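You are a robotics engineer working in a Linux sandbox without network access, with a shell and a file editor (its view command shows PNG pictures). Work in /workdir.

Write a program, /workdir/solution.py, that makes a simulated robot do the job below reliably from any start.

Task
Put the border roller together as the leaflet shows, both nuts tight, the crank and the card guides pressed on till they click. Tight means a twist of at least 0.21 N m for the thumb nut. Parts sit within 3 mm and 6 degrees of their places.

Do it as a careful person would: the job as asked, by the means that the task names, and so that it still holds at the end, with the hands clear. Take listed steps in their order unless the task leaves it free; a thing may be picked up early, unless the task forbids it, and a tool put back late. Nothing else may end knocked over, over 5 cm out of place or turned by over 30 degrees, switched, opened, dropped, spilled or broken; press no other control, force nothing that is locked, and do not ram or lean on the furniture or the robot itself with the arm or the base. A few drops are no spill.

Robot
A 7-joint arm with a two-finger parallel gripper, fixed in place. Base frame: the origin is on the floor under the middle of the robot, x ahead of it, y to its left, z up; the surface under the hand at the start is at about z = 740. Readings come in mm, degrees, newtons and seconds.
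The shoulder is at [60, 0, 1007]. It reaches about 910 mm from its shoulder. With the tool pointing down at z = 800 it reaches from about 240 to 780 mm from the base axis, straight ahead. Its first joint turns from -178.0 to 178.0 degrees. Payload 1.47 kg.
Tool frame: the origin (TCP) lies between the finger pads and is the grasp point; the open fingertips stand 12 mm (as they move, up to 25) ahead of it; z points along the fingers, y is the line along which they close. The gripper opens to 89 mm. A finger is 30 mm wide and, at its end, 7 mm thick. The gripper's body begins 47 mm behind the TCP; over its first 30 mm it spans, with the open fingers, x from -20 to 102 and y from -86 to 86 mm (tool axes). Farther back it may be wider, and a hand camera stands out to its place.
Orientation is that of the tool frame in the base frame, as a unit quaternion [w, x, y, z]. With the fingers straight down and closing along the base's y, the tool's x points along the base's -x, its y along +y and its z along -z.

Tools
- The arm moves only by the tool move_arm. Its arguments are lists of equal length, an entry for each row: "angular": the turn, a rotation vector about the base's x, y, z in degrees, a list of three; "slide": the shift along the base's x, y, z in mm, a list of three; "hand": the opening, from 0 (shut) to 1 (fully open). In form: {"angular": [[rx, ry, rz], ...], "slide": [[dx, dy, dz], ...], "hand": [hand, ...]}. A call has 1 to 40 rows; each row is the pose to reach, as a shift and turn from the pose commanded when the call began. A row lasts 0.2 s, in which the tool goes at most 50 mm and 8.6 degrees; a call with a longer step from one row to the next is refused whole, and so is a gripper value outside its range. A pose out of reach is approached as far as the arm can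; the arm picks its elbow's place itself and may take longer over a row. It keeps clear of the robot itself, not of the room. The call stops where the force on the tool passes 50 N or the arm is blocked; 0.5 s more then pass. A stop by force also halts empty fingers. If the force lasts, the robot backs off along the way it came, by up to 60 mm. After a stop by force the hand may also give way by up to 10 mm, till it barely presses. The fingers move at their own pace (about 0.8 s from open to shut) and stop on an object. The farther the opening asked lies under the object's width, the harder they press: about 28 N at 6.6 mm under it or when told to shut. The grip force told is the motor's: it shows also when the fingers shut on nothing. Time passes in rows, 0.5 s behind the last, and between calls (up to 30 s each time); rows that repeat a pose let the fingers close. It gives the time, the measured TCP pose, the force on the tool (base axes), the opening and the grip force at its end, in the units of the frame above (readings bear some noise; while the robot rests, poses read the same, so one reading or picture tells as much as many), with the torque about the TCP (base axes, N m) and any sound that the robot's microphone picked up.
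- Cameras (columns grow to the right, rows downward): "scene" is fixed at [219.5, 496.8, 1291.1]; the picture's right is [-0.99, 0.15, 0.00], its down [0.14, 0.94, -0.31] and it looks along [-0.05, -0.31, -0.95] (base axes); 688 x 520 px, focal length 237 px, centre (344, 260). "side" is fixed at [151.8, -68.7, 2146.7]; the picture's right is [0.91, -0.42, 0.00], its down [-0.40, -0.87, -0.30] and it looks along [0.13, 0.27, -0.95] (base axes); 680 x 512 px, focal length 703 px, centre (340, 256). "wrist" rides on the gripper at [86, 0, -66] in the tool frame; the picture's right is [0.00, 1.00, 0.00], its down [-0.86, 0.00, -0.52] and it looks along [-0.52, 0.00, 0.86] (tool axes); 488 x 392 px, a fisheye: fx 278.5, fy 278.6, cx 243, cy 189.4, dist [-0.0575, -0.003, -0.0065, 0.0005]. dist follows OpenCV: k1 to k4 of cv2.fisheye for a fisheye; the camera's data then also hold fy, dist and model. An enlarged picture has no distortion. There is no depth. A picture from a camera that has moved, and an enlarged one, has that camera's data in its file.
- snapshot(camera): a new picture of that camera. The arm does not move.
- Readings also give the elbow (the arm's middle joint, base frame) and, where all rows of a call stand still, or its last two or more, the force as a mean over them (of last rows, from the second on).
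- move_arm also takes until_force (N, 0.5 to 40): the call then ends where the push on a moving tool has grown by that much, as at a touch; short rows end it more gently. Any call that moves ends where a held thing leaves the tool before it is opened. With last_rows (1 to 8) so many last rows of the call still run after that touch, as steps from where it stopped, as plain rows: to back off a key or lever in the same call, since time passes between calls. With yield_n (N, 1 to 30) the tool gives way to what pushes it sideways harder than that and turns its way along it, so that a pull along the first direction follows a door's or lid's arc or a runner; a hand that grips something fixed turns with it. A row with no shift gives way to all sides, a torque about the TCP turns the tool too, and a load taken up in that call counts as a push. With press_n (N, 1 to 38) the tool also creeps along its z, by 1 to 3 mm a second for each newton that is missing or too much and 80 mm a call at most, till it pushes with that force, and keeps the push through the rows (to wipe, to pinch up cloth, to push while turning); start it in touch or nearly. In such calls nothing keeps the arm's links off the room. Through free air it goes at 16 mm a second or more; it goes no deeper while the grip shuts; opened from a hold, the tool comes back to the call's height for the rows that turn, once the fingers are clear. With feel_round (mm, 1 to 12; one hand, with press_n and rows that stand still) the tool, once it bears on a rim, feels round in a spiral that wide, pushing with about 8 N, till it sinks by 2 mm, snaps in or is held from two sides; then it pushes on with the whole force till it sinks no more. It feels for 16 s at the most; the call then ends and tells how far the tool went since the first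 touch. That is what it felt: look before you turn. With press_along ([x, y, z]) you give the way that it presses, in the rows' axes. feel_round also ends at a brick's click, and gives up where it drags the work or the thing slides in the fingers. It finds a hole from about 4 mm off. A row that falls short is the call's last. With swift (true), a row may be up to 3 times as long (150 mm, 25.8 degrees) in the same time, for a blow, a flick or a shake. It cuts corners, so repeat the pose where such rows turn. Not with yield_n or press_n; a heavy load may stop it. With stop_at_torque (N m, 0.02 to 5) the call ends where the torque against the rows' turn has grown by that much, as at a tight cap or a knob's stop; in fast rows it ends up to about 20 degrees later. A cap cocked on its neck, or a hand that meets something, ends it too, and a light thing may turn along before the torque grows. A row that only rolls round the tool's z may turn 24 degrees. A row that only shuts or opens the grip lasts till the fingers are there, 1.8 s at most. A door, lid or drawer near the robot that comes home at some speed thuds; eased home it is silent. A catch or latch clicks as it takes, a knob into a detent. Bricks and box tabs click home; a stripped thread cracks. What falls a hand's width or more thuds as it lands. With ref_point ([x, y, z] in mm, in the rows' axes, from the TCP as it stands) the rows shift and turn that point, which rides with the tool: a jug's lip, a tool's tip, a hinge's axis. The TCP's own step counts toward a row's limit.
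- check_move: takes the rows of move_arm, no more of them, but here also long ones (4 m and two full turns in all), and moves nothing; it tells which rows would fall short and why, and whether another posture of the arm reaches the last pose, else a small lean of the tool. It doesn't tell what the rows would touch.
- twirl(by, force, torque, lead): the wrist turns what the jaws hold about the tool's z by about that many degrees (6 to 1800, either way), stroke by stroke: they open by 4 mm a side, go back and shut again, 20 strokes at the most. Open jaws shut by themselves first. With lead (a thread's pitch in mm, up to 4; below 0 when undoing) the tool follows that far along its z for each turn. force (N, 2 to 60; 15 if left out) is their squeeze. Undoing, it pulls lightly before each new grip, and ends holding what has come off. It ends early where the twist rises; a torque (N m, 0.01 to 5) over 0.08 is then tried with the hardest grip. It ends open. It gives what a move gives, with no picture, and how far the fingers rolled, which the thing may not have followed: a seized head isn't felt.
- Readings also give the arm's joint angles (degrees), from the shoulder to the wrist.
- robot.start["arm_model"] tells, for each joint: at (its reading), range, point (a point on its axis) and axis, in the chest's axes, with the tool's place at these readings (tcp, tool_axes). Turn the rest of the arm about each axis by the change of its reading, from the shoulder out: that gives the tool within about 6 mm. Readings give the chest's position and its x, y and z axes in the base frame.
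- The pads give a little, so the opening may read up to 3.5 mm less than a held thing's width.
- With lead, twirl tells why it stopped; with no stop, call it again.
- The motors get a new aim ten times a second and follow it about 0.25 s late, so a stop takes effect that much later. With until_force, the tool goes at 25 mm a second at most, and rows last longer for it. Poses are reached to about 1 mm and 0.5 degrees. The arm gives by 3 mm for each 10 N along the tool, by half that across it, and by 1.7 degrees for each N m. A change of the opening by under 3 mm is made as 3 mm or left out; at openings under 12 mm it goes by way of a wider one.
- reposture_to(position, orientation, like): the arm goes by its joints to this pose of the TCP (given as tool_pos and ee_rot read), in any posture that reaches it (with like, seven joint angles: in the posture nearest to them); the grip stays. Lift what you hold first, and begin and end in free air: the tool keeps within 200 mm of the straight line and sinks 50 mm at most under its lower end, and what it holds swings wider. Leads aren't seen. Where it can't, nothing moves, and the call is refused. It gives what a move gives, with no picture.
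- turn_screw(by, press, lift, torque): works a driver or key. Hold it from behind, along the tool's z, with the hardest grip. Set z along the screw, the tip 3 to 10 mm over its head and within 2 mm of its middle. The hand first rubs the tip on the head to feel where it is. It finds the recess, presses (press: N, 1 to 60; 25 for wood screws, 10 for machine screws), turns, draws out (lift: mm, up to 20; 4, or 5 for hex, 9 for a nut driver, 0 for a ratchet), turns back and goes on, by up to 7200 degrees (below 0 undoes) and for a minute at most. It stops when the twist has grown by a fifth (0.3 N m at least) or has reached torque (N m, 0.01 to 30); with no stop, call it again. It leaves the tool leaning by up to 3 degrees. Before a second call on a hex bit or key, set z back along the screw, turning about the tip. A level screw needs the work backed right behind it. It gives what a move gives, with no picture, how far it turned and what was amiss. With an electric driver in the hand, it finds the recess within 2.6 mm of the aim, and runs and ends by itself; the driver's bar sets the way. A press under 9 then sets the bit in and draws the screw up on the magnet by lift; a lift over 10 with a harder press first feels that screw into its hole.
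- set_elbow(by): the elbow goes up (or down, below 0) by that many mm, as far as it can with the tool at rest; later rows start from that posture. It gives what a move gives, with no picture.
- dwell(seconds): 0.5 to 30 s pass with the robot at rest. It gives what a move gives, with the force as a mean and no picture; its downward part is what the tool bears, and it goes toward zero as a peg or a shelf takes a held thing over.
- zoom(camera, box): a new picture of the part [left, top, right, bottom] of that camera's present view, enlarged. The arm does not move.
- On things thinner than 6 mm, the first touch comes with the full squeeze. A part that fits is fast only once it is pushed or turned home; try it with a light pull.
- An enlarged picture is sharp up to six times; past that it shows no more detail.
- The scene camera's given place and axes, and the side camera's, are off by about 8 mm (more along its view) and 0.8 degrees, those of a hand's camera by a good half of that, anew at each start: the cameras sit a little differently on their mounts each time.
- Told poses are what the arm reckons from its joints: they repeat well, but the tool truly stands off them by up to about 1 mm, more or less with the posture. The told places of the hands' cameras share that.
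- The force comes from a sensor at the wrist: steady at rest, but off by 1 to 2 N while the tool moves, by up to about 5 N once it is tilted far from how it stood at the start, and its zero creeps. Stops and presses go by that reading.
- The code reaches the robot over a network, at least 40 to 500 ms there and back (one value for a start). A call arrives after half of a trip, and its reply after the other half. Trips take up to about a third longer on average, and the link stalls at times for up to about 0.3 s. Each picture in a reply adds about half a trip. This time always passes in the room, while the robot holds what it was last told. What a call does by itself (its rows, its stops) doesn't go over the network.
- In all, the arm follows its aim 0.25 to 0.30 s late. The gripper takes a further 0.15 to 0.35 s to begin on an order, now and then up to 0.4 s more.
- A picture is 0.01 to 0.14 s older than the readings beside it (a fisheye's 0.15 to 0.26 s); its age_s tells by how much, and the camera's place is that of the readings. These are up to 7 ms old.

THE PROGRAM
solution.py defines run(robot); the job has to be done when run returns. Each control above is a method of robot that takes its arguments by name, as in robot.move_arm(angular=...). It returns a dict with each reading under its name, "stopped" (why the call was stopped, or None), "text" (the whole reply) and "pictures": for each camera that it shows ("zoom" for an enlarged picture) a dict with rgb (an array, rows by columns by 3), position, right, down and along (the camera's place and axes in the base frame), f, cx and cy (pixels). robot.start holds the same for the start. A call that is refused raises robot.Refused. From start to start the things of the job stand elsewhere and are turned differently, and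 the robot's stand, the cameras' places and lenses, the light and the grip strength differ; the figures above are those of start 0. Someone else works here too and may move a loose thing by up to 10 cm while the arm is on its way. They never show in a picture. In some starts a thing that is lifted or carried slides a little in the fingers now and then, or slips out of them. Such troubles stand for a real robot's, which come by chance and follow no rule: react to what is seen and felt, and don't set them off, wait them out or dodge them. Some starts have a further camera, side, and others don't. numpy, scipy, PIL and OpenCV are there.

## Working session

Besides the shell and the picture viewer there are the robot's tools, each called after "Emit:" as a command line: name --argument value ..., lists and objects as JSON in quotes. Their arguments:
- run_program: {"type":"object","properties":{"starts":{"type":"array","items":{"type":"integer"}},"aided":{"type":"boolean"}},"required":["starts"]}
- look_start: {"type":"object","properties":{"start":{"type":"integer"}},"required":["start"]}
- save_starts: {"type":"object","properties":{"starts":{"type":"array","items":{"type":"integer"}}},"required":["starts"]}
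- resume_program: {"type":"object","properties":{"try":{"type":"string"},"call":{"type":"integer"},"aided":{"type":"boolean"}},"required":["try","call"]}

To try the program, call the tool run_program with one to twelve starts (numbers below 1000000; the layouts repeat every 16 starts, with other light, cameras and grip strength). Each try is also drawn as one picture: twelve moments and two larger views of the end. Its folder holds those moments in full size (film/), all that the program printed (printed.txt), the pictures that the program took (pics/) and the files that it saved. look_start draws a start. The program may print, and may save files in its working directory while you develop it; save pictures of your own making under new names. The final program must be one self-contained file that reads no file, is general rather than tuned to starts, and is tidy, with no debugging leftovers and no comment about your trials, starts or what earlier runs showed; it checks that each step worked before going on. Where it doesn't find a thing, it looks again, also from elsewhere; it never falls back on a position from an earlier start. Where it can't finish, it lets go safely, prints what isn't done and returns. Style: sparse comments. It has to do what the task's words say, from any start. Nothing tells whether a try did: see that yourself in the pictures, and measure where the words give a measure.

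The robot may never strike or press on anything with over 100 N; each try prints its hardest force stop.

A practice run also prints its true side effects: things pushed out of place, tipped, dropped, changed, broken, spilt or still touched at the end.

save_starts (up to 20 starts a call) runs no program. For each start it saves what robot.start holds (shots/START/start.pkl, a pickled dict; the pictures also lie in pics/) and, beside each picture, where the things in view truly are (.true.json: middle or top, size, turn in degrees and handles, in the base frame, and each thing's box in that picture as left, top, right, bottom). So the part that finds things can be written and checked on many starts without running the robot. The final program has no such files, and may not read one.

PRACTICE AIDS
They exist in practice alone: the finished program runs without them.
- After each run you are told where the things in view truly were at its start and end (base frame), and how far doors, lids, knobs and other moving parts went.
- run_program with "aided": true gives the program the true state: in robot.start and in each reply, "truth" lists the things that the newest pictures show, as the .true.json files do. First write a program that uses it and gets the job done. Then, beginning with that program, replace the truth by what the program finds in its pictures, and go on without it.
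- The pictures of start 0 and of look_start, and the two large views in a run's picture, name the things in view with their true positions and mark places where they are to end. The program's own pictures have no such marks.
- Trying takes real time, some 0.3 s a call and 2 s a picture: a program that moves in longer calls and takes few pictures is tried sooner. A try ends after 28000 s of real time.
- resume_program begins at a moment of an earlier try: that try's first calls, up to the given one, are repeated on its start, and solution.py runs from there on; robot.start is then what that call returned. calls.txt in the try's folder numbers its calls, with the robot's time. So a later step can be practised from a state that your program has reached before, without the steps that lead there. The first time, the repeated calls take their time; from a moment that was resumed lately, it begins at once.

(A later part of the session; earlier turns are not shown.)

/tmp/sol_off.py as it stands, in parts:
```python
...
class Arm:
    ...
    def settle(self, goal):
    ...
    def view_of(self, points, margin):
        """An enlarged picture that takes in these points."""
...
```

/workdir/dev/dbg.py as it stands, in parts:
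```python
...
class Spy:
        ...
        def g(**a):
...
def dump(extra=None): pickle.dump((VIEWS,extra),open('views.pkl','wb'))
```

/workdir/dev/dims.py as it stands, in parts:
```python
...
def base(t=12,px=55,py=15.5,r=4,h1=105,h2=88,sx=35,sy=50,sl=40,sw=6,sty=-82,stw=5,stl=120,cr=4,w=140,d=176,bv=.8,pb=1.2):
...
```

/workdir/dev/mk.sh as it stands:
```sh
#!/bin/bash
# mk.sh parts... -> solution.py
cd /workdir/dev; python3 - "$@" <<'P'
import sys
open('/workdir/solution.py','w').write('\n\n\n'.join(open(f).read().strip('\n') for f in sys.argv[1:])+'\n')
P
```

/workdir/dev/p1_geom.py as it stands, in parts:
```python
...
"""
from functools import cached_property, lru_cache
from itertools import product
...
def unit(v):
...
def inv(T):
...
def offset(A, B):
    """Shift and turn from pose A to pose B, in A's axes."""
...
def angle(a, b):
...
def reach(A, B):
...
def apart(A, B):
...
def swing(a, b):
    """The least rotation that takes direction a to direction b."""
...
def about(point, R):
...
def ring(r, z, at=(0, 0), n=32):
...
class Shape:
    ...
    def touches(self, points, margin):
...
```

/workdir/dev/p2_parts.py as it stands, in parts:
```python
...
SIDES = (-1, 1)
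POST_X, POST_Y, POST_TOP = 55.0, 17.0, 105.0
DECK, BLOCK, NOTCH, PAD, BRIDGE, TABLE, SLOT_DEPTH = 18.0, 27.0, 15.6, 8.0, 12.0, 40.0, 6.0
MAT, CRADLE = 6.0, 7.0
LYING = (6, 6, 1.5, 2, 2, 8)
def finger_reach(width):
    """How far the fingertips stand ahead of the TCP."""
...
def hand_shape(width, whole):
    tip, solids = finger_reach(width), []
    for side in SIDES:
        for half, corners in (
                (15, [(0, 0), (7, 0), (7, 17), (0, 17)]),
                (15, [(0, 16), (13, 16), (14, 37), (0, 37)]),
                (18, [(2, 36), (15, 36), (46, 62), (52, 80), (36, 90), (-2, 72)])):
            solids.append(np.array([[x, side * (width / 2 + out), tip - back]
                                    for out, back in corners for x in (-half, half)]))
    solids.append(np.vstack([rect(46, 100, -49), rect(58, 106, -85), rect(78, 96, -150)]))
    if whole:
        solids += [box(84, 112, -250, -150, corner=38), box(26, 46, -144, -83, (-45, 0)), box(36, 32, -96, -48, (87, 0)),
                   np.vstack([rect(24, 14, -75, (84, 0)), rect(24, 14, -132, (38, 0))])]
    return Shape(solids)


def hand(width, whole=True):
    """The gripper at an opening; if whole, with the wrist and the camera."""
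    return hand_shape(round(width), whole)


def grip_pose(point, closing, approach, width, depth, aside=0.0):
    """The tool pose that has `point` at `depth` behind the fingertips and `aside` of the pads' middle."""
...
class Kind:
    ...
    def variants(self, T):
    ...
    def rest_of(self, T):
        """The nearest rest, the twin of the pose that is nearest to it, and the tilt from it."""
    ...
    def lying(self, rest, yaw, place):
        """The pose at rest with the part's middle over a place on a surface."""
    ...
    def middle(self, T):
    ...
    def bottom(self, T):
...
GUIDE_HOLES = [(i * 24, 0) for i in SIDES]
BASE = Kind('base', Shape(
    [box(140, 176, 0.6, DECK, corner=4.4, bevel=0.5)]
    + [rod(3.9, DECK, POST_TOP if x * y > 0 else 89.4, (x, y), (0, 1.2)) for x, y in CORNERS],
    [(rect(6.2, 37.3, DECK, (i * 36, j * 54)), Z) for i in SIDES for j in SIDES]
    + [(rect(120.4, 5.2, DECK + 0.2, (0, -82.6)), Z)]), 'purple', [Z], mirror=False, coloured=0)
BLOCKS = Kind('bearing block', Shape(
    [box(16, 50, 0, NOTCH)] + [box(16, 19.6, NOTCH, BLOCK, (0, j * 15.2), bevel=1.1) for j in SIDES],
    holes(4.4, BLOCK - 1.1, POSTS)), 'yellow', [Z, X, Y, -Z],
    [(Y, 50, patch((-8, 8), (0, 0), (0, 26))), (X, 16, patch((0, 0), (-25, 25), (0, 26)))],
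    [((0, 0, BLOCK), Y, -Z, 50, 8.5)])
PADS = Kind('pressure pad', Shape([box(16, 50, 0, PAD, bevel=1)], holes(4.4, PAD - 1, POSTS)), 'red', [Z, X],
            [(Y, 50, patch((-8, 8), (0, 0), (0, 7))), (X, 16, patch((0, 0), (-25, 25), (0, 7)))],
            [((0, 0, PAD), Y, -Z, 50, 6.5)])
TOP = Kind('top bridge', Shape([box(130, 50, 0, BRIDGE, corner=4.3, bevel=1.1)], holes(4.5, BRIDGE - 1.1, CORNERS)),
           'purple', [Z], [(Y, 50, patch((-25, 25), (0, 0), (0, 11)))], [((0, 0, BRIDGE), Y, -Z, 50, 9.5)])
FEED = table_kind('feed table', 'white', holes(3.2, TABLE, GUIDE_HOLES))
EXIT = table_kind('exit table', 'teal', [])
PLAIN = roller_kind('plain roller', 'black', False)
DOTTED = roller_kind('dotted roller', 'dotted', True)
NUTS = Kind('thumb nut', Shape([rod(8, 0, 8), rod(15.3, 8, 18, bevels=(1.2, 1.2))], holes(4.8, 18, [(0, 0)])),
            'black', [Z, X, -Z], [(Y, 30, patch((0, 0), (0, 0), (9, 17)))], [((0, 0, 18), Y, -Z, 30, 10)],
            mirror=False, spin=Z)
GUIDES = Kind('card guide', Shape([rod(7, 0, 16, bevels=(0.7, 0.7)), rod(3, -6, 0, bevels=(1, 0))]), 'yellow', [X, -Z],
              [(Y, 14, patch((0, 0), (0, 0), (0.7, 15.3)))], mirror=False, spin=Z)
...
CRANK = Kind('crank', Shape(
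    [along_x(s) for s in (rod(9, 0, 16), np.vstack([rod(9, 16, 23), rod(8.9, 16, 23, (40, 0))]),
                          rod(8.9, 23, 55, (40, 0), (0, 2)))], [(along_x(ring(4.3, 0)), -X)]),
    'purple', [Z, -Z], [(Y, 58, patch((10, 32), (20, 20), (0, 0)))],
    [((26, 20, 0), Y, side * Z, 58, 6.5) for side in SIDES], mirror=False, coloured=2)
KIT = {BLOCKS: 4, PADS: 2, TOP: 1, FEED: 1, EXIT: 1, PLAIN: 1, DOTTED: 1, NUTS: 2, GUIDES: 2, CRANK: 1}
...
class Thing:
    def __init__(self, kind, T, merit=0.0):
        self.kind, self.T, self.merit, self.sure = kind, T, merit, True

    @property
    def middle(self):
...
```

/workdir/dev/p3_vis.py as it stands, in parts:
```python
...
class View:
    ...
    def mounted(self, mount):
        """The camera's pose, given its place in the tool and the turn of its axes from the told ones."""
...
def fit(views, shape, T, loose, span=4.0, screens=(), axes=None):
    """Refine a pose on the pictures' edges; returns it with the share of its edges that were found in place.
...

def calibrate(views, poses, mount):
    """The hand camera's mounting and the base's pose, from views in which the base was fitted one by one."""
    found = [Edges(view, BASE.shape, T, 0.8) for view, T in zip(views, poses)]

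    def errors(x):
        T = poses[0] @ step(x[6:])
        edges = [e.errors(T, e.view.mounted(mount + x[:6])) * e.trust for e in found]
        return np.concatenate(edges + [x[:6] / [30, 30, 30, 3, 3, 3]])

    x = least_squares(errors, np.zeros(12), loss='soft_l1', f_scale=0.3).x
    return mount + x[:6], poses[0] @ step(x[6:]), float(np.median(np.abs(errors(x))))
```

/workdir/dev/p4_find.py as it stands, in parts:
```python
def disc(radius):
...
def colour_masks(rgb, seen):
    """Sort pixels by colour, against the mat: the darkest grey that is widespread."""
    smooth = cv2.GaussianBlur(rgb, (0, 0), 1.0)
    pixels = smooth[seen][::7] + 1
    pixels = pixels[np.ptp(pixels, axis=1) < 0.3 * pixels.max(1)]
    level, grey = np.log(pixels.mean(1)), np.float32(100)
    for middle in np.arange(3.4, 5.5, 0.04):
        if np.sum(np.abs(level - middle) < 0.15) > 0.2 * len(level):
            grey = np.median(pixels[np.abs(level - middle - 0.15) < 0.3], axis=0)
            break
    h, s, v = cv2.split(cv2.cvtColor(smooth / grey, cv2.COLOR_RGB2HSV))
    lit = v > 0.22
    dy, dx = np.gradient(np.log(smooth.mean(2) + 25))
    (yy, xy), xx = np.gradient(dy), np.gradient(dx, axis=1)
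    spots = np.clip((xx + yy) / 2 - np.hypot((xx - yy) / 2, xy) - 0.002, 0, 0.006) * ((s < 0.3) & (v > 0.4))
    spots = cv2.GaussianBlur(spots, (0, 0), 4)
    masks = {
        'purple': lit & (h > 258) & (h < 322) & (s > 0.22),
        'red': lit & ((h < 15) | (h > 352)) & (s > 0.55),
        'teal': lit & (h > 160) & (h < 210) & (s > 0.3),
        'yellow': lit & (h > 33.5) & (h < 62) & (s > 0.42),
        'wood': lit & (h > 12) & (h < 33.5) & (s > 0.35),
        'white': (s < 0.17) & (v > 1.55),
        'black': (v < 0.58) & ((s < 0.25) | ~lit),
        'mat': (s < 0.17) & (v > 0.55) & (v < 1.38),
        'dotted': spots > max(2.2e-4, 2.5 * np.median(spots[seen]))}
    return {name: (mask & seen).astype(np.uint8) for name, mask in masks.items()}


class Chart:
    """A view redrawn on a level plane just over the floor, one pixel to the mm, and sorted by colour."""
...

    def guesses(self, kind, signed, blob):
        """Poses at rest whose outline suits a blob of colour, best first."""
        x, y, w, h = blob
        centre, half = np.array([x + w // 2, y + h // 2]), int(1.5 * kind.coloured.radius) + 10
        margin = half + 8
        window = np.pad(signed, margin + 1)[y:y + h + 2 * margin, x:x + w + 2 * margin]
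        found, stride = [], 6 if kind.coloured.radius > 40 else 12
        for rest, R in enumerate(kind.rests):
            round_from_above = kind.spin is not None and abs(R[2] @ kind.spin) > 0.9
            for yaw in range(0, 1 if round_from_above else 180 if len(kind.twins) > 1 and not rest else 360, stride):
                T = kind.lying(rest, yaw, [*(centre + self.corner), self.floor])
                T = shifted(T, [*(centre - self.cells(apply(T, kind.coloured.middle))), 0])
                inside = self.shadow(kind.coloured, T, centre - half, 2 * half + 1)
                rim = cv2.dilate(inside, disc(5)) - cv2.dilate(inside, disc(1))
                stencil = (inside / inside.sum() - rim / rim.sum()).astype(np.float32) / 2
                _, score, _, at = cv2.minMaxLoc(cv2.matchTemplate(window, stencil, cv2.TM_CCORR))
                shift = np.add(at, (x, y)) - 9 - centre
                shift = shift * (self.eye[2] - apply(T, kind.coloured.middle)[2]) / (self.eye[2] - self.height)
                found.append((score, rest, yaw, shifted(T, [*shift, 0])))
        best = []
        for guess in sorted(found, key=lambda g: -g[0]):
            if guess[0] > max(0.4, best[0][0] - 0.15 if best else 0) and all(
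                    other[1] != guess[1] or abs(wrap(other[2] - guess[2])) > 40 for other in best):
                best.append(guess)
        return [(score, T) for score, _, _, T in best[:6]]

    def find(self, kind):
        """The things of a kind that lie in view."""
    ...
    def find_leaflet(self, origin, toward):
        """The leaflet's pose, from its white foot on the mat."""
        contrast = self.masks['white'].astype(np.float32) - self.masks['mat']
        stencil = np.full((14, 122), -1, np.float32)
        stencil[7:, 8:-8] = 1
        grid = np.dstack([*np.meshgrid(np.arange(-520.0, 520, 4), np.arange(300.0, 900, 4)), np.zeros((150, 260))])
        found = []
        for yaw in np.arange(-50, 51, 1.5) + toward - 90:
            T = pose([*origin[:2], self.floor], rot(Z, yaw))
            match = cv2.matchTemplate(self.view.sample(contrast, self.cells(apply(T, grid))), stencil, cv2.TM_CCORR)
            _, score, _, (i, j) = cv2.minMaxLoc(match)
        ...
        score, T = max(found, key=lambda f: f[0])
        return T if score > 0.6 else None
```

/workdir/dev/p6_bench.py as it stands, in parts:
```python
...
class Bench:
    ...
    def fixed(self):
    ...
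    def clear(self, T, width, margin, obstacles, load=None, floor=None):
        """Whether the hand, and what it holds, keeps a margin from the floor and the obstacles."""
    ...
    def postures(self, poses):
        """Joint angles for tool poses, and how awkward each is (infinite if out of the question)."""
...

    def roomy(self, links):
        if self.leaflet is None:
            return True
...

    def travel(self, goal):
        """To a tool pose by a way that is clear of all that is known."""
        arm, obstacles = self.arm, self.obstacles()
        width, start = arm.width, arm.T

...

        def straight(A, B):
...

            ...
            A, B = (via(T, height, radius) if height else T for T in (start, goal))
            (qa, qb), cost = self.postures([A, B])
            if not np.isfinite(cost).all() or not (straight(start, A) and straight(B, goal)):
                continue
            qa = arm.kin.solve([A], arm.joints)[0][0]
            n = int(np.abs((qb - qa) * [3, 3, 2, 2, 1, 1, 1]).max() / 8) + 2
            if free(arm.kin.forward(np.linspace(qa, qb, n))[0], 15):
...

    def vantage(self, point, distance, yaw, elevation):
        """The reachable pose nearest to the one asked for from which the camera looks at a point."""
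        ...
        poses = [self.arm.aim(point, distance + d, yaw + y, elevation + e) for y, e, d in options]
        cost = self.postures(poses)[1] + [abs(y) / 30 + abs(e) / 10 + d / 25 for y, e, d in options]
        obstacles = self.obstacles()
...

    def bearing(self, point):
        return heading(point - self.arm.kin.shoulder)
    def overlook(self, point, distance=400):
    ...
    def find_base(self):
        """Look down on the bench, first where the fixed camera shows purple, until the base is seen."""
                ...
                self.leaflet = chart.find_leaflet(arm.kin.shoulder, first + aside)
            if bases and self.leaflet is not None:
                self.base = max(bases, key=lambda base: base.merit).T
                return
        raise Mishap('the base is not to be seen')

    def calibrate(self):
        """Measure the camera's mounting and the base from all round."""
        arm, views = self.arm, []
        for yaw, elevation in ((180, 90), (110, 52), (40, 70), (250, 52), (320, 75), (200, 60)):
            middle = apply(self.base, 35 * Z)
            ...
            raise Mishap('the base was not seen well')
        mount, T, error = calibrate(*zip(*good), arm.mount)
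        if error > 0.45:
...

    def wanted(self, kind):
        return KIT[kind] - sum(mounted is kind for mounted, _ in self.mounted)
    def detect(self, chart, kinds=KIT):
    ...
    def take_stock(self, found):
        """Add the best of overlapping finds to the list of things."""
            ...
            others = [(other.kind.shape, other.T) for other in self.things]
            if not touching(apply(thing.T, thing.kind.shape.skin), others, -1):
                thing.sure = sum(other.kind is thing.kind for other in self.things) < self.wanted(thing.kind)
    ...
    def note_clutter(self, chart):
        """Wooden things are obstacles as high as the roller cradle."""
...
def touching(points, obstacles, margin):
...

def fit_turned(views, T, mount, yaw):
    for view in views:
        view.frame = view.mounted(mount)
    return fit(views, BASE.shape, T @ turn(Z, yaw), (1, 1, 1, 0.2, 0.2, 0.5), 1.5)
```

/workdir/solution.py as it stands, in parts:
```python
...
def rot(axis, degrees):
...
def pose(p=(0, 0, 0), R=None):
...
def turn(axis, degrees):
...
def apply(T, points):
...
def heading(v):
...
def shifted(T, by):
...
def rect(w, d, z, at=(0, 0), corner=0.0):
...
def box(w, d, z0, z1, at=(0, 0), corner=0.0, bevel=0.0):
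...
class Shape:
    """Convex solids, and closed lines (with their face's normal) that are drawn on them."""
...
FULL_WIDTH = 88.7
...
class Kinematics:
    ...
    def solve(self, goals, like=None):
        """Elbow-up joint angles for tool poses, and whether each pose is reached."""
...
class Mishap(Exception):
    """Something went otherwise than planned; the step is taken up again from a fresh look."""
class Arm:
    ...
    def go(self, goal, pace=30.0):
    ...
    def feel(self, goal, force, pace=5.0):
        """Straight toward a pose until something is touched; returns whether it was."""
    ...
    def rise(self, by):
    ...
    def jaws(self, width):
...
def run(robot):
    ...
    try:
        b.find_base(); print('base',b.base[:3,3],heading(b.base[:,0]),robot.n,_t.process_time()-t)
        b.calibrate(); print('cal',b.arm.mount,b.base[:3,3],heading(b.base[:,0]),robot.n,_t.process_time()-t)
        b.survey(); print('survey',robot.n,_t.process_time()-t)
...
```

View /tmp/m.png

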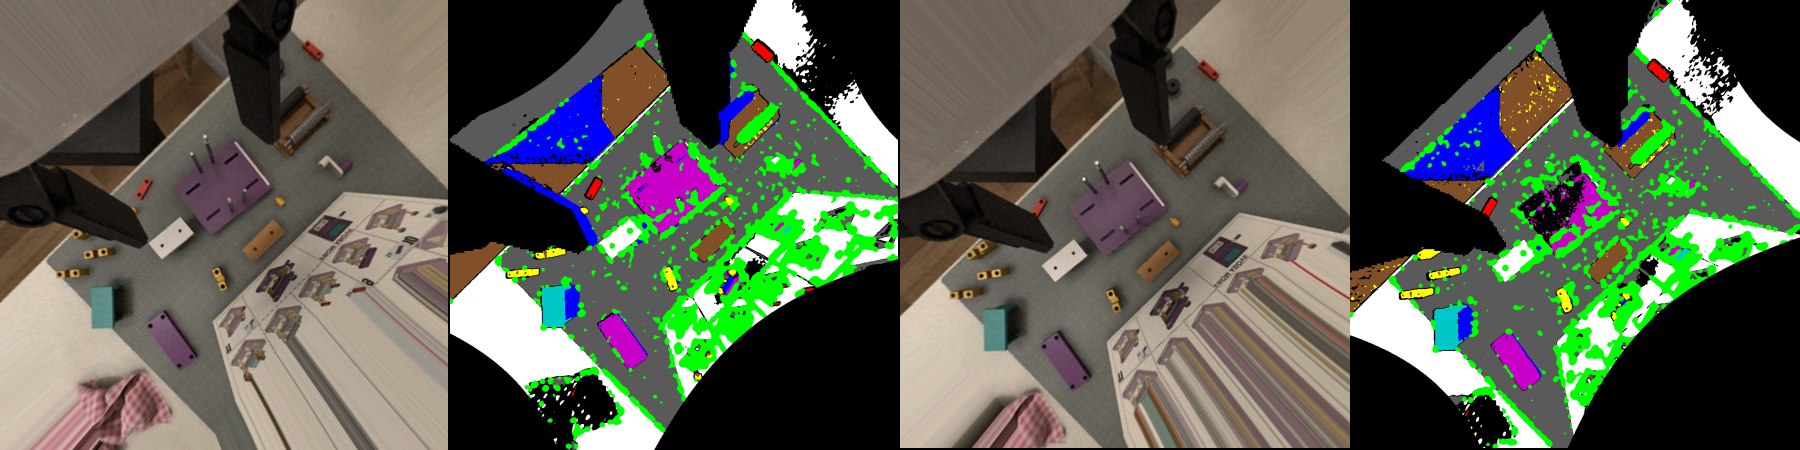

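```bash
cd /workdir; python3 - <<'E'
p='dev/p2_parts.py'; s=open(p).read()
s=s.replace('''    solids.append(np.vstack([rect(46, 100, -49), rect(58, 106, -85), rect(78, 96, -150)]))
    if whole:
        solids += [box(84,''','''    if not whole:
        return Shape(solids + [box(70, 130, -120, -42)])
    solids += [np.vstack([rect(46, 100, -49), rect(58, 106, -85), rect(78, 96, -150)]),
               box(84,''')
s=s.replace('''                   np.vstack([rect(24, 14, -75''','''               np.vstack([rect(24, 14, -75''')
s=s.replace('"""The gripper at an opening; if whole, with the wrist and the camera."""','"""The gripper at an opening: whole, or only what can hide things from its camera."""')
open(p,'w').write(s)
p='dev/p4_find.py'; s=open(p).read()
s=s.replace("max(2.2e-4, 2.5 *","max(4e-4, 3 *").replace("return T if score > 0.6 else None","return T if score > 0.45 else None")
open(p,'w').write(s)

p='dev/p3_vis.py'; s=open(p).read()
s=s.replace('''def calibrate(views, poses, mount):
    """The hand camera's mounting and the base's pose, from views in which the base was fitted one by one."""''','''def calibrate(views, poses, mount, floor=None):
    """The hand camera's mounting and the base's pose, from views in which the base was fitted one by one."""''')
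s=s.replace('''        return np.concatenate(edges + [x[:6] / [30, 30, 30, 3, 3, 3]])
''','''        level = [] if floor is None else np.tile([T[2, 3] - floor, 80 * T[2, 0], 80 * T[2, 1]], 200)
        return np.concatenate(edges + [x[:6] / [30, 30, 30, 3, 3, 3], level])
''')
open(p,'w').write(s)

p='dev/p6_bench.py'; s=open(p).read()
s=s.replace('''            (qa, qb), cost = self.postures([A, B])
            if not np.isfinite(cost).all() or not (straight(start, A) and straight(B, goal)):
                continue
            qa = arm.kin.solve([A], arm.joints)[0][0]
''','''            ((qa,), reached), ((qb,), cost) = arm.kin.solve([A], arm.joints), self.postures([B])
            if not (np.isfinite(cost[0]) and (reached[0] or not height) and straight(start, A) and straight(B, goal)):
                continue
''')
a=s.index("        mount, T, error = calibrate("); b=s.index("    def wanted")
s=s[:a]+'''        arm.mount, self.base, _ = calibrate(*zip(*good), arm.mount)
        floor = self.touch_deck() - DECK
        mount, T, error = calibrate(*zip(*good), arm.mount, floor)
        if error > 0.45:
            raise Mishap('the views of the base do not agree')
        for view in views:
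            view.frame = view.mounted(mount)
        T = max((fit(views, BASE.shape, T @ turn(Z, yaw), (1, 1, 1, 0.2, 0.2, 0.5), 1.5) for yaw in (0, 180)),
                key=lambda f: f[1])[0]
        arm.mount, self.floor, self.base = mount, floor, pose([*T[:2, 3], floor], rot(Z, heading(T[:, 0])))

    def touch_deck(self):
        """The height of the base's top, felt with the shut fingers."""
        arm, frame = self.arm, pose(self.base[:3, 3], rot(Z, heading(self.base[:, 0])))
        poses = [frame @ grip_pose((0, side * 45, DECK + 8), side * X, -Z, 0, 0) @ turn(Z, 180) for side in SIDES]
        above = poses[self.postures(poses)[1].argmin()]
        self.travel(shifted(above, 110 * Z))
        arm.jaws(0)
        arm.go(shifted(above, 5 * Z))
        if not arm.feel(shifted(above, -16 * Z), 2, 1.5):
            raise Mishap('the base was not felt')
        height = arm.T[2, 3] - finger_reach(0)
        arm.rise(110)
        arm.jaws(FULL_WIDTH)
        return height

    def survey(self, attempt=0):
        """Look over the whole bench and list the loose parts."""
        arm, found, self.charts = self.arm, [], []
        arm.jaws(FULL_WIDTH)
        rounds = ([(-270, -250), (-270, -40), (0, -90), (270, -40), (270, -250), (0, -290)],
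                  [(440, -280), (420, 0), (140, -60), (140, -260), (-140, -260), (-140, -60), (-420, 0), (-440, -280)])
        for place in rounds[attempt % 2]:
            self.overlook(apply(self.leaflet, [*place, 0]), 380 - 25 * (attempt % 3))
            self.charts.append(Chart(arm.view([118, 50, 368, 300]), self.floor, self.fixed()))
        self.things, self.clutter = [], []
        for chart in self.charts:
            found += self.detect(chart)
            self.note_clutter(chart)
        self.take_stock(found)

'''+s[b:]
s=s[:s.index("def fit_turned")].rstrip()+"\n"
s=s.replace('''            if not touching(apply(thing.T, thing.kind.shape.skin), others, -1):''','''            core = (thing.middle + 3 * apply(thing.T, thing.kind.shape.skin)) / 4
            if not touching(core, others, 0):''')
s=s.replace('''            if bases and self.leaflet is not None:
                self.base = max(bases, key=lambda base: base.merit).T
                return''','''            if bases and self.leaflet is not None:
                self.base = max(bases, key=lambda base: base.merit).T
                return chart.view''')
s=s.replace('''    def calibrate(self):
        """Measure the camera's mounting and the base from all round."""
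        arm, views = self.arm, []
''','''    def calibrate(self):
        """Find the base, then measure it and the camera's mounting from all round."""
        arm, views, first = self.arm, [], self.find_base()
''')
s=s.replace('''        for view in views:
            view.frame = view.mounted(mount)
''','''        for view in (first, *views):
            view.frame = view.mounted(mount)
        leaflet = Chart(first, floor).find_leaflet(arm.kin.shoulder, heading(self.leaflet[:, 1]))
        self.leaflet = self.leaflet if leaflet is None else leaflet
''')
open(p,'w').write(s)
p='dev/t_1.py'; s=open(p).read()
s=s.replace("        b.find_base(); print('base',b.base[:3,3],heading(b.base[:,0]),robot.n,_t.process_time()-t)\n","")
open(p,'w').write(s)
E
cd dev; ./mk.sh p[1-6]_*.py dbg.py t_1.py; cd ..; python3 -c "
import solution as s
P=s.grip_pose((0, 45, 26), s.X, -s.Z, 0, 0) @ s.turn(s.Z, 180); print(P)"
```

```text
[[ 0.   -1.    0.    0.  ]
 [-1.   -0.    0.   45.  ]
 [ 0.    0.   -1.   50.48]
 [ 0.    0.    0.    1.  ]]
```

```bash
cd /workdir; python3 - <<'E'
p='dev/p6_bench.py'; s=open(p).read()
a=s.index("        arm, frame = self.arm, pose(self.base"); b=s.index("        self.travel(shifted(above, 110")
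s=s[:a]+'''        arm, frame = self.arm, pose(self.base[:3, 3], rot(Z, heading(self.base[:, 0])))
        poses = [frame @ grip_pose((0, i * 62, DECK + 8), j * X, -Z, 0, 0) for i in SIDES for j in SIDES]
        above, _ = self.easiest(poses, (0, 60, 110), lambda T: self.clear(T, 0, 4, self.obstacles()))
        if above is None:
            raise Mishap('the base is out of reach')
'''+s[b:]
s=s.replace('''    def roomy(self, links):''','''    def easiest(self, poses, lifts, allowed, extra=0.0):
        """Of tool poses, the one of least cost that is reachable and allowed at all these heights over it."""
        if not len(poses):
            return None, np.inf
        lifted = [[shifted(T, lift * Z) for lift in lifts] for T in poses]
        cost = self.postures([T for row in lifted for T in (row[0], row[-1])])[1].reshape(-1, 2).max(1) + extra
        for i in np.argsort(cost):
            if np.isfinite(cost[i]) and all(allowed(T) for T in lifted[i]):
                return poses[i], cost[i]
        return None, np.inf

    def roomy(self, links):''')
a=s.index("        cost = self.postures(poses)[1] + [abs(y)"); b=s.index("    def bearing")
s=s[:a]+'''        T, _ = self.easiest(poses, (0,), lambda T: self.clear(T, FULL_WIDTH, 18, self.obstacles()),
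                            [abs(y) / 30 + abs(e) / 10 + d / 25 for y, e, d in options])
        if T is None:
            raise Mishap('a place cannot be looked at')
        return T

'''+s[b:]
open(p,'w').write(s)
p='dev/p2_parts.py'; s=open(p).read()
s=s.replace("        self.kind, self.T, self.merit, self.sure = kind, T, merit, True\n","        self.kind, self.T, self.merit = kind, T, merit\n        self.sure, self.felt, self.failures = True, -np.inf, 0\n")
open(p,'w').write(s)
E
cat > dev/p7_hand.py <<'E'
# ---------------------------------------------------------------- taking parts and laying them down

@dataclass
class Grasp:
    """A tool pose to grip at, and where the tool then goes: over the base or to a spot on the mat."""
    tool: np.ndarray
    width: float
    opening: float
    to: np.ndarray
    final: bool


class Handler(Bench):
    def refit(self, thing, views):
        """Bring a thing's pose up to close views; it lies flat unless they show otherwise."""
        kind, screens = thing.kind, self.obstacles(thing, clutter=False)
        T, share = fit(views, kind.shape, thing.T, (4, 4, 3, 8, 8, 8), 4, screens)
        if share < 0.72:
            for axis, tilt in product((X, Y), (-24, 24)):
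                start = about(thing.middle, rot(thing.T[:3, :3] @ axis, tilt)) @ thing.T
                other = fit(views, kind.shape, start, (4, 4, 3, 12, 12, 8), 4, screens)
                T, share = max((T, share), (other[0], other[1] - 0.05), key=lambda f: f[1])
        rest, twin, tilt = kind.rest_of(T)
        if tilt < 8:
            flat = about(kind.middle(T), swing(twin[:3, :3] @ kind.rests[rest][2], Z)) @ T
            on_mat = abs(kind.bottom(flat) - self.floor) < 3
            if on_mat:
                ray = kind.middle(flat) - views[-1].frame[:3, 3]
                flat = shifted(flat, ray * (self.floor - kind.bottom(flat)) / ray[2])
            flat, flat_share = fit(views, kind.shape, flat, (2, 2, 0.02 if on_mat else 2, 0.01, 0.01, 3), 2, screens)
            if flat_share > share - (0.15 if tilt < 3.5 else 0.04):
                T, share = flat, flat_share
        return T, share

    def look_at(self, thing, margin):
        return self.arm.view_of(apply(thing.T, thing.kind.shape.vertices), margin)

    def examine(self, thing, yaw):
        """Look at a thing from near by; returns the view if it is still about there."""
        kind = thing.kind
        self.travel(self.vantage(thing.middle, 170 + kind.shape.radius / 2, yaw, 62))
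        view = self.look_at(thing, 40)
        rivals = [thing] + [other for other in Chart(view, self.floor, self.fixed()).find(kind)
                            if np.linalg.norm(other.middle - thing.middle) < kind.shape.radius + 8]
        self.things.remove(thing)
        fits = [self.refit(rival, [view]) for rival in rivals]
        T, share = max(fits, key=lambda f: f[1] - 0.04 * bool(kind.rest_of(f[0])[0]))
        log('examine', kind.name, [round(f[1], 2) for f in fits], kind.rest_of(T)[::2], kind.middle(T))
        if share < (0.45 if len(rivals) > 1 else 0.6):
            return None
        thing.T, thing.merit, thing.sure = T, max(thing.merit, share), True
        self.things.append(thing)
        return view

    def openings(self, width):
        return [min(width + gap, FULL_WIDTH) for gap in (14, 7)]

    def can_take(self, thing, opening, clutter=True):
        """A test of whether the open hand fits round a thing."""
        obstacles = self.obstacles(thing, clutter and thing.kind not in (PLAIN, DOTTED))
        floor = max(min(self.floor, max(thing.kind.bottom(thing.T), self.floor - MAT)) + 0.5, thing.felt)
        return lambda T: self.clear(T, opening, 1.5, obstacles, floor=floor - 3) and self.clear(
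            T, opening, 0.5, [(thing.kind.shape, thing.T)], floor=floor)

    def final_grasp(self, thing, places):
        """The grip with which a thing can go straight to its place, if there is one."""
        kind = thing.kind
        if kind.rest_of(thing.T)[0] > (kind is CRANK):
            return None
        for k in (0, 1):
            options = []
            for i, (grip, width) in enumerate(kind.grips):
                opening = self.openings(width)[k]
                if places[i][0] is not None:
                    poses = [T @ grip for T in kind.variants(thing.T) if (T @ grip)[2, 2] < -0.3]
                    tool, cost = self.easiest(poses, (0, 15, 35), self.can_take(thing, opening))
                    if tool is not None:
                        options.append((cost + places[i][1], Grasp(tool, width, opening, places[i][0], True)))
            if options:
                return min(options, key=lambda option: option[0])[1]
        return None

    def passing_grips(self, thing, rest):
        """Grips (in the thing's axes) that clear the floor both as it lies and in another rest, best first."""
        kind, options = thing.kind, []
        ups = np.array([thing.T[2, :3], kind.rests[rest][2]])
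        floors = np.array([max(kind.bottom(thing.T), min(self.floor, kind.middle(thing.T)[2] - 2), thing.felt)
                           - thing.T[2, 3], (kind.shape.vertices @ ups[1]).min()])
        round_on_top = kind.spin is not None and abs(ups[0] @ kind.spin) > 0.9 and abs(ups[1] @ kind.spin) > 0.9
        for closing, width, points in kind.faces:
            if abs(ups[0] @ closing) > 0.45 or abs(ups[1] @ closing) > 0.2:
                continue
            down = -unit(ups[0] - closing * (ups[0] @ closing))
            for side, lean in product(SIDES, range(-65, 66, 5)):
                approach = rot(closing, lean) @ down
                R = np.column_stack([np.cross(side * closing, approach), side * closing, approach])
                tilts = np.degrees(np.arctan2(ups @ R[:, 0], -ups @ approach))
                if tilts.min() < -33 or tilts.max() > 66:
                    continue
                best = (0, None)
                for depth, aside in product(range(-2, 13), range(-14, 15, 2)):
                    tip = points.mean(0) + depth * approach - aside * R[:, 0]
                    if (ups @ tip - 15 * np.abs(ups @ R[:, 0]) - floors).min() > 1.2:
                        local = (points - tip) @ R
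                        worth = np.mean((np.abs(local[:, 0]) < 14.5) & (local[:, 2] < -0.5)) - abs(aside) / 200
                        best = max(best, (worth, (depth, aside)), key=lambda b: b[0])
                if best[0] > 0.2:
                    grip = grip_pose(points.mean(0), side * closing, approach, width, *best[1])
                    if not kind.shape.touches(apply(grip, hand(width + 2).skin), 0):
                        cost = np.abs(tilts).sum() / 25 + max(0, -tilts.min() - 20) / 8 + 3 * max(0, 0.7 - best[0])
                        options += [(cost, turn(Z, spin) @ grip, width) for spin in range(0, 360, 30 if round_on_top else 360)]
        return sorted(options, key=lambda option: option[0])

    def free_spots(self, radius, but):
        """Bare places on the mat, the handiest first."""
        spots = apply(self.leaflet, [(x, y, 0) for x in range(-320, 321, 20) for y in range(-380, -20, 20)])
        seen, obstacles = np.zeros(len(spots), bool), self.obstacles(but)
        for chart in self.charts:
            room = cv2.distanceTransform(cv2.morphologyEx(chart.masks['mat'], cv2.MORPH_CLOSE, disc(2)), cv2.DIST_L2, 3)
            cells = chart.cells(spots).round().astype(int)
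            inside = ((cells > radius) & (cells < np.array(room.shape[::-1]) - radius)).all(1)
            seen[inside] |= room[cells[inside, 1], cells[inside, 0]] > radius
        spots = spots[seen]
        spots = spots[np.argsort(np.abs(np.linalg.norm((spots - self.arm.kin.shoulder)[:, :2], axis=1) - 500))]
        chosen = []
        for spot in spots:
            around = np.vstack([ring(r, 6, n=24) for r in np.linspace(3, radius, 6)]) + spot
            if all(np.linalg.norm(spot - other) > 45 for other in chosen) and not touching(around, obstacles, 4):
                chosen.append(spot)
        return chosen

    def passing_grasp(self, thing, places):
        """A grip for laying a thing down where and how it can be taken better."""
        kind = thing.kind
        now, T, _ = kind.rest_of(thing.T)
        spots = self.free_spots(kind.shape.radius + 10, thing) or self.free_spots(kind.shape.radius, thing)
        for rest, clutter, k in product(range(max(1, min(now, 2))), (True, False), (0, 1)):
            for twin in kind.twins[:1 + bool(rest)]:
                turned = Thing(kind, T @ twin)
                turned.felt = thing.felt
                grips = self.passing_grips(turned, rest)
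                cost = self.postures([turned.T @ grip for _, grip, _ in grips])[1] if grips else []
                tried = 0
                for i in np.argsort([c + g[0] for c, g in zip(cost, grips)]):
                    _, grip, width = grips[i]
                    tool, opening = turned.T @ grip, self.openings(width)[k]
                    if np.isfinite(cost[i]) and tried < 4 and self.easiest(
                            [tool], (0, 15, 35), self.can_take(thing, opening, clutter))[0] is not None:
                        tried += 1
                        to = self.spot_for(thing, rest, grip, opening, spots, places)
                        if to is not None:
                            return Grasp(tool, width, opening, to, False)
        raise Mishap(f'the {kind.name} cannot be gripped where it lies')

    def spot_for(self, thing, rest, grip, opening, spots, places):
        """The tool pose for laying a thing down so that its next grip is possible."""
        kind, obstacles, was = thing.kind, self.obstacles(thing), (thing.T, thing.felt)
        laid = [kind.lying(rest, yaw, spot) for spot in spots[:14] for yaw in range(0, 360, 30)]
        if not laid:
            return None
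        cost = self.postures([T @ grip for T in laid])[1] + np.arange(len(laid)) // 12 * 0.15
        if kind is GUIDES and not rest:
            cost += self.postures([T @ kind.grips[0][0] for T in laid])[1]
        try:
            for i in np.argsort(cost)[:min(40, np.isfinite(cost).sum())]:
                thing.T, thing.felt = laid[i], -np.inf
                if all(self.clear(shifted(laid[i] @ grip, lift * Z), opening, 4, obstacles, floor=self.floor - 3)
                       for lift in (0, 30)) and (self.passing_room(thing) if rest else self.final_grasp(thing, places)):
                    return laid[i] @ grip
        finally:
            thing.T, thing.felt = was
        return None

    def passing_room(self, thing):
        grips = self.passing_grips(thing, 0)[:12]
        return any(self.easiest([thing.T @ grip], (0, 35), self.can_take(thing, self.openings(width)[0]))[0] is not None
                   for _, grip, width in grips)

    def next_thing(self, kind):
        for attempt in range(4):
            things = [thing for thing in self.things if thing.kind is kind]
            if things:
                return min(things, key=lambda thing: (thing.failures, not thing.sure, -thing.merit))
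            self.survey(attempt)
        raise Mishap(f'no {kind.name} is to be seen')

    def look_round(self, point):
        """Take stock afresh of the things about a place."""
        self.arm.jaws(FULL_WIDTH)
        self.overlook(np.r_[point[:2], self.floor], 330)
        chart = Chart(self.arm.view([118, 50, 368, 300]), self.floor, self.fixed())
        for thing in list(self.things):
            if chart.holds(thing):
                self.things.remove(thing)
        self.take_stock(self.detect(chart))

    def fetch(self, kind, places):
        """Take a part of this kind with a grip that it can be mounted with; returns that grasp."""
        arm = self.arm
        for _ in range(10):
            thing = self.next_thing(kind)
            grasp = self.final_grasp(thing, places)
            upright = grasp and grasp.tool[2, 2] < -0.8
            first = self.examine(thing, heading(-grasp.tool[:, 0]) if upright else self.bearing(thing.middle) + 180)
            if first is None:
                self.look_round(thing.middle)
                continue
            thing.failures += 1
            grasp = self.final_grasp(thing, places) or self.passing_grasp(thing, places)
            if not self.take(thing, grasp, first):
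                continue
            if grasp.final:
                return grasp
            self.lay_down(grasp.to, grasp.opening)
        raise Mishap(f'the {kind.name} could not be taken')

    def take(self, thing, grasp, first):
        arm, kind = self.arm, thing.kind
        self.travel(shifted(grasp.tool, 35 * Z), grasp.opening)
        second = self.look_at(thing, 10)
        T, share = fit([second], kind.shape, thing.T, LYING, 4, self.obstacles(thing, clutter=False))
        if share < 0.45 or reach(T, thing.T) > 5:
            log('moved?', share, offset(thing.T, T))
            arm.rise(40)
            return False
        T, share = self.refit(thing, [first, second])
        log('take', grasp.final, 'lean %.0f' % angle(grasp.tool[:3, 2], -Z), round(share, 2), offset(thing.T, T), kind.middle(T))
        if kind.spin is not None:
            T = pose(T[:3, 3], swing(thing.T[:3, :3] @ kind.spin, T[:3, :3] @ kind.spin) @ thing.T[:3, :3])
        tool, thing.T = T @ inv(thing.T) @ grasp.tool, T
        arm.go(shifted(tool, 33 * Z))
        if arm.feel(tool, 4):
            short = arm.T[2, 3] - tool[2, 3]
            log('touched', short)
            if short > 1.5:
                thing.felt = min(apply(arm.T, hand(grasp.width).skin)[:, 2].min() + 1, self.floor + 1)
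                arm.rise(60)
                return False
            tool = shifted(arm.T, 0.7 * Z)
        arm.settle(tool)
        if not arm.grip(grasp.width):
            log('no grip', arm.width)
            arm.jaws(grasp.opening)
            arm.rise(60)
            return False
        self.things.remove(thing)
        self.held = Thing(kind, inv(arm.T) @ T)
        self.held.T = shifted(self.held.T, -(inv(arm.T) @ tool)[1, 3] * Y)
        log('gripped', arm.width, offset(arm.T, tool))
        arm.go(shifted(arm.T, 36 * Z), 8)
        return True

    def check_held(self):
        """Measure how the part sits in the fingers."""
        held, arm = self.held, self.arm
        shape, T = held.kind.shape, arm.T @ held.T
        view = arm.view_of(apply(T, shape.vertices), 10)
        axes = pose(apply(T, shape.middle), arm.T[:3, :3])
        found, share = fit([view], shape, T, (2, 1, 2, 1, 4, 1), 3, axes=axes)
        if share < 0.6:
            for shift, tilt in product((0, 5 * X, -5 * X, 5 * Z), (0, -12, 12)):
                moved = axes @ pose(shift + 0 * X, rot(Y, tilt))
                found, share = max((found, share), fit([view], shape, moved @ inv(axes) @ T, (4, 1, 4, 1, 8, 1), 4, axes=moved),
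                                   key=lambda f: f[1])
        log('held', round(share, 2), offset(axes, found @ inv(T) @ axes))
        if share > 0.35:
            held.T = inv(arm.T) @ found

    def lay_down(self, tool, opening):
        arm = self.arm
        laid = tool @ self.held.T
        self.travel(shifted(tool, 45 * Z))
        self.check_held()
        tool = shifted(tool, (self.floor - self.held.kind.bottom(tool @ self.held.T)) * Z)
        arm.go(shifted(tool, 12 * Z))
        arm.feel(shifted(tool, -3 * Z), 2, 2.5)
        log('laid', arm.T[2, 3] - tool[2, 3])
        self.things.append(Thing(self.held.kind, laid, 1.0))
        self.let_go(opening)

    def let_go(self, opening):
        self.held = None
        self.arm.jaws(opening)
        self.arm.rise(45)
E
cat > dev/p8_job.py <<'E'
# ---------------------------------------------------------------- the job

@dataclass
class Step:
    """A part, its pose on the base, and how far over that pose it first meets anything."""
    kind: Kind
    place: np.ndarray
    entry: float


def on_posts(kind, x, y, z):
    return Step(kind, pose((x, y, z)), POST_TOP - z)


UPPER, LID = DECK + BLOCK, DECK + 2 * BLOCK
STEPS = [
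    *(on_posts(BLOCKS, i * POST_X, 0, DECK) for i in SIDES),
    Step(PLAIN, pose((0, 0, DECK + NOTCH + 5)), 12),
    *(Step(kind, pose((0, j * 54, DECK - SLOT_DEPTH)), SLOT_DEPTH) for kind, j in ((FEED, -1), (EXIT, 1))),
    *(Step(GUIDES, pose((x, -54, DECK - SLOT_DEPTH + TABLE)), 6) for x, _ in GUIDE_HOLES),
    *(on_posts(BLOCKS, i * POST_X, 0, UPPER) for i in SIDES),
    Step(DOTTED, pose((0, 0, UPPER + NOTCH + 5)), 12),
    *(on_posts(PADS, i * POST_X, 0, LID) for i in SIDES),
    on_posts(TOP, 0, 0, LID + PAD),
    *(on_posts(NUTS, i * POST_X, i * POST_Y, LID + PAD + BRIDGE) for i in SIDES),
    Step(CRANK, pose((65, 0, UPPER + NOTCH + 5)), 16)]


class Job(Handler):
    def places(self, step):
        """For each grip of the part, the easiest tool pose (on the base) that mounts it, and its cost."""
        kind, obstacles, found = step.kind, self.obstacles(), []
        for grip, width in kind.grips:
            poses = [T @ grip for T in kind.variants(self.base @ step.place)]
            tool, cost = self.easiest(poses, (0, 15, step.entry + 8, step.entry + 30),
                                      lambda T: self.clear(T, width + 7, 0.5, obstacles))
            found.append((None if tool is None else inv(self.base) @ tool, cost))
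        return found

    def check_base(self):
        """Measure the base from where the arm stands."""
        screens = [(kind.shape, self.base @ T) for kind, T in self.mounted]
        if self.held:
            screens.append((self.held.kind.shape, self.arm.T @ self.held.T))
        view = self.arm.view_of(apply(self.base, BASE.shape.vertices), 5)
        T, share = fit([view], BASE.shape, self.base, (2, 2, 0.1, 0.03, 0.03, 1), 3, screens)
        log('base', round(share, 2), offset(self.base, T))
        if share < 0.4:
            raise Mishap('the base is not where it was')
        self.base = pose([*T[:2, 3], self.floor], rot(Z, heading(T[:, 0])))

    def line_up(self, goal, lift):
        """Hold the part over its pose on the base; returns the tool pose that seats it."""
        for _ in range(3):
            self.check_held()
            self.check_base()
            tool = self.base @ goal @ inv(self.held.T)
            far, turned = apart(self.arm.T, shifted(tool, lift * Z))
            self.arm.settle(shifted(tool, lift * Z))
            if far < 3 and turned < 3:
                break
        return tool

    def lower(self, step, goal):
        arm, lift = self.arm, step.entry + 6
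        for attempt in range(4):
            tool = self.line_up(goal, lift)
            touched = arm.feel(shifted(tool, -3 * Z), 7)
            short = arm.T[2, 3] - tool[2, 3]
            log('lower', touched, round(short, 2), arm.force, offset(tool, arm.T))
            if short < 1.5:
                return
            arm.go(shifted(tool, lift * Z), 8)
        raise Mishap(f'the {step.kind.name} does not go into its place')

    def mount(self, step):
        arm, kind = self.arm, step.kind
        grasp = self.fetch(kind, self.places(step))
        goal = min(kind.variants(step.place), key=lambda T: apart(T, grasp.to @ self.held.T)[1])
        self.travel(shifted(self.base @ grasp.to, (step.entry + 14) * Z))
        self.lower(step, goal)
        self.let_go(grasp.width + 7)
        self.mounted.append((kind, step.place))
E
python3 - <<'E'
p='/workdir/dev/p1_geom.py'; s=open(p).read()
s=s.replace("from functools import","from dataclasses import dataclass\nfrom functools import")
open(p,'w').write(s)
p='/workdir/dev/p6_bench.py'; s=open(p).read()
s=s.replace('''    def travel(self, goal):
        """To a tool pose by a way that is clear of all that is known."""
        arm, obstacles = self.arm, self.obstacles()
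''','''    def travel(self, goal, opening=None):
        """To a tool pose by a way that is clear of all that is known."""
        arm, obstacles = self.arm, self.obstacles()
        if opening is not None:
            arm.jaws(opening)
''')
open(p,'w').write(s)
p='/workdir/dev/p4_find.py'; s=open(p).read()
s=s.replace('''    def guesses(self''','''    def holds(self, thing):
        """Whether all of a thing's place is in view."""
        cells = self.cells(apply(thing.T, thing.kind.shape.vertices)).round().astype(int)
        return ((cells >= 0) & (cells < self.seen.shape[::-1])).all() and self.seen[cells[:, 1], cells[:, 0]].all()

    def guesses(self''')
open(p,'w').write(s)
E
cat >> dev/dbg.py <<'E'
SPY=[None]
def log(*a): print('  ',SPY[0].n,*[round(float(x),2) if isinstance(x,(float,np.floating)) else x for x in a])
def truth(name,near):
    c=[x for x in SPY[0].truth if x['name']==name]
    return min(c,key=lambda x:np.linalg.norm(np.array(x['centre'])-near)) if c else None
def save_state(j,i):
    pickle.dump(dict(mount=j.arm.mount,camera=j.arm.camera,floor=j.floor,base=j.base,leaflet=j.leaflet,things=[(t.kind.name,t.T,t.merit,t.sure) for t in j.things],clutter=[c.solids for c,_ in j.clutter],mounted=[(k.name,T) for k,T in j.mounted],charts=[(c.view.n) for c in j.charts],call=SPY[0].n),open(f'state{i}.pkl','wb'))
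E
cat > dev/t_2.py <<'E'
def run(robot):
    robot=SPY[0]=Spy(robot); j=Job(robot); t=_t.process_time()
    try:
        j.calibrate(); print('cal',j.arm.mount,j.base[:3,3],heading(j.base[:,0]),robot.n,_t.process_time()-t)
        j.survey(); print('survey',robot.n,_t.process_time()-t)
        print(' | '.join(k.name[:5]+':'+''.join(' %.2f/%d'%(th.merit,k.rest_of(th.T)[0]) for th in j.things if th.kind is k) for k in KIT))
        for i,step in enumerate(STEPS):
            if step.kind in (GUIDES,NUTS,CRANK): continue
            print('STEP',i,step.kind.name,robot.n,'%.0f'%(_t.process_time()-t)); save_state(j,i)
            j.mount(step)
    except Exception: traceback.print_exc()
    dump((j.base,j.leaflet,j.floor,robot.start.get('truth')))
E
cd dev; ./mk.sh p[1-8]_*.py dbg.py t_2.py; cd ..; python3 -c "import solution"
```

```text
(no output)
```

Emit:
run_program --starts '[0]' --aided true

```text
start 0: the program ran to its end; ended at 388 s after 237 calls; force stops 0; side effects: press exit table is still touched; picture: runs/010_start0/film.png
truly, at the start (base frame, mm): roller base middle [359.0, 303.0, 798.0], turned 52.0 degrees; bearing block middle [354.0, 506.0, 759.0], turned -23.0 degrees; bearing block middle [87.0, 451.0, 759.0], turned 80.0 degrees; bearing block middle [59.0, 399.0, 759.0], turned -124.0 degrees; bearing block middle [27.0, 495.0, 759.0], turned -95.0 degrees; pressure pad middle [178.0, 303.0, 750.0], turned 30.0 degrees; pressure pad middle [563.0, -14.0, 750.0], turned -49.0 degrees; plain roller middle [497.0, 129.0, 766.0], turned 45.0 degrees; dotted roller middle [546.0, 166.0, 766.0], turned 45.0 degrees; feed table middle [255.0, 418.0, 766.0], turned 140.0 degrees; exit table middle [112.0, 562.0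, 766.0], turned 89.0 degrees; top bridge middle [243.0, 648.0, 752.0], turned 54.0 degrees; card guide middle [154.0, 358.0, 753.0], turned 138.0 degrees; card guide middle [486.0, 332.0, 753.0], turned -136.0 degrees; thumb nut middle [463.0, -35.0, 755.0], turned 153.0 degrees; thumb nut middle [480.0, 32.0, 755.0], turned 71.0 degrees
truly, at the end (base frame, mm): roller base middle [359.0, 303.0, 798.0], turned 52.0 degrees; bearing block middle [325.0, 261.0, 777.0], turned 52.0 degrees; bearing block middle [87.0, 451.0, 759.0], turned 80.0 degrees; bearing block middle [393.0, 347.0, 777.0], turned -129.0 degrees; bearing block middle [27.0, 495.0, 759.0], turned -95.0 degrees; pressure pad middle [178.0, 303.0, 750.0], turned 30.0 degrees; pressure pad middle [563.0, -14.0, 750.0], turned -49.0 degrees; plain roller middle [359.0, 303.0, 785.0], turned -39.0 degrees; dotted roller middle [546.0, 166.0, 766.0], turned 45.0 degrees; feed table middle [401.0, 270.0, 777.0], turned 52.0 degrees; exit table middle [316.0, 337.0, 788.0], turned 51.0 degrees; top bridge middle [243.0, 648.0, 752.0], turned 54.0 degrees; card guide middle [153.0, 357.0, 753.0], turned -132.0 degrees; card guide middle [487.0, 331.0, 753.0], turned -49.0 degrees; thumb nut middle [463.0, -35.0, 755.0], turned 153.0 degrees; thumb nut middle [480.0, 32.0, 755.0], turned 71.0 degrees
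.52]
   133 take True lean 0 0.92 [-0.04  0.32 -0.41 -5.34 -0.    0.08] [497.19 128.95 766.11]
   139 gripped 25.2 [ 0.13 -0.89 -0.45 -0.28 -0.38 -0.03]
   145 held 0.9 [-0.18 -0.33 -0.37  0.03  0.04 -0.47]
   146 base 0.83 [-0.34  0.46  0.05 -0.    0.01 -0.03]
   150 held 0.9 [-0.18 -0.32 -0.08  0.03 -0.27  0.16]
   151 base 0.83 [ 0.1   0.37  0.11 -0.01  0.    0.01]
   155 lower True 1.43 [-0.2  0.6  0.5] [-0.36  0.05 -1.44  0.02  0.2   0.18]
STEP 3 feed table 157 28
   161 examine feed table [0.87, 0.87] (0, 0.00015045807608315645) [255.29 418.09 765.93]
   164 take True lean 0 0.92 [ 0.35  0.14  0.   -0.    0.   -0.12] [254.93 418.21 765.93]
   170 gripped 43.9 [ 0.37 -0.28  0.75 -0.18  0.18  0.02]
   175 held 0.97 [-0.25 -0.46 -1.02  0.07 -0.16 -0.23]
   176 base 0.7 [-0.46  0.05  0.02  0.   -0.    0.09]
   180 held 0.95 [ 0.12 -0.05  0.1   0.05  0.08 -0.01]
   181 base 0.72 [ 0.3  -0.31  0.02  0.   -0.   -0.08]
   185 lower True 0.23 [-0.5  0.1  1.2] [ 0.07 -0.68 -0.22 -0.32  0.11 -0.2 ]
STEP 4 exit table 187 31
   191 examine exit table [0.99, 0.99] (0, 2.066082404998618) [110.94 561.69 767.28]
   194 take True lean 2 0.97 [ 0.01  0.06  0.03  0.07 -0.07  0.01] [110.9  561.67 767.31]
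   200 gripped 43.9 [ 0.59  0.49  0.12 -0.32 -0.14  0.07]
   205 held 0.71 [-0.67 -0.72  0.19  0.06 -0.39 -0.53]
   206 base 0.69 [ 0.68 -0.07  0.01  0.    0.   -0.06]
   210 held 0.86 [ 1.32 -0.37 -1.37 -0.47  1.04 -0.68]
   211 base 0.72 [-0.13  0.5   0.01 -0.   -0.   -0.22]
   215 lower True 3.53 [ 1.   0.4 -1.1] [ 0.92 -0.05 -3.54  0.02 -0.27 -0.38]
   217 held 0.85 [-0.11  0.11  0.05 -0.18  0.28  0.04]
   218 base 0.6 [ 0.03  0.2   0.01 -0.    0.   -0.02]
   222 lower True 4.09 [ 0.3  0.3 -0.9] [ 0.43  0.12 -4.1  -0.05  0.31 -0.36]
   224 held 0.9 [-0.07  0.15  0.06 -0.27  0.17 -0.05]
   225 base 0.56 [ 0.04 -0.35  0.01 -0.    0.    0.07]
   229 lower True 5.53 [-0.1  0.3  1.2] [-0.07 -0.03 -5.53  0.25  0.62 -0.24]
   231 held 0.87 [ 0.08  0.04 -0.2  -0.18  0.05 -0.06]
   232 base 0.54 [0.07 0.11 0.01 0.   0.   0.17]
   236 lower True 4.73 [ 1.9  0.1 -2. ] [ 0.67 -0.08 -4.75 -0.15  0.06 -0.23]
Traceback (most recent call last):
  File "solution.py", line 1493, in run
    j.mount(step)
    ~~~~~~~^^^^^^
  File "solution.py", line 1449, in mount
    self.lower(step, goal)
    ~~~~~~~~~~^^^^^^^^^^^^
  File "solution.py", line 1442, in lower
    raise Mishap(f'the {step.kind.name} does not go into its place')
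<run_path>.Mishap: the exit table does not go into its place
```

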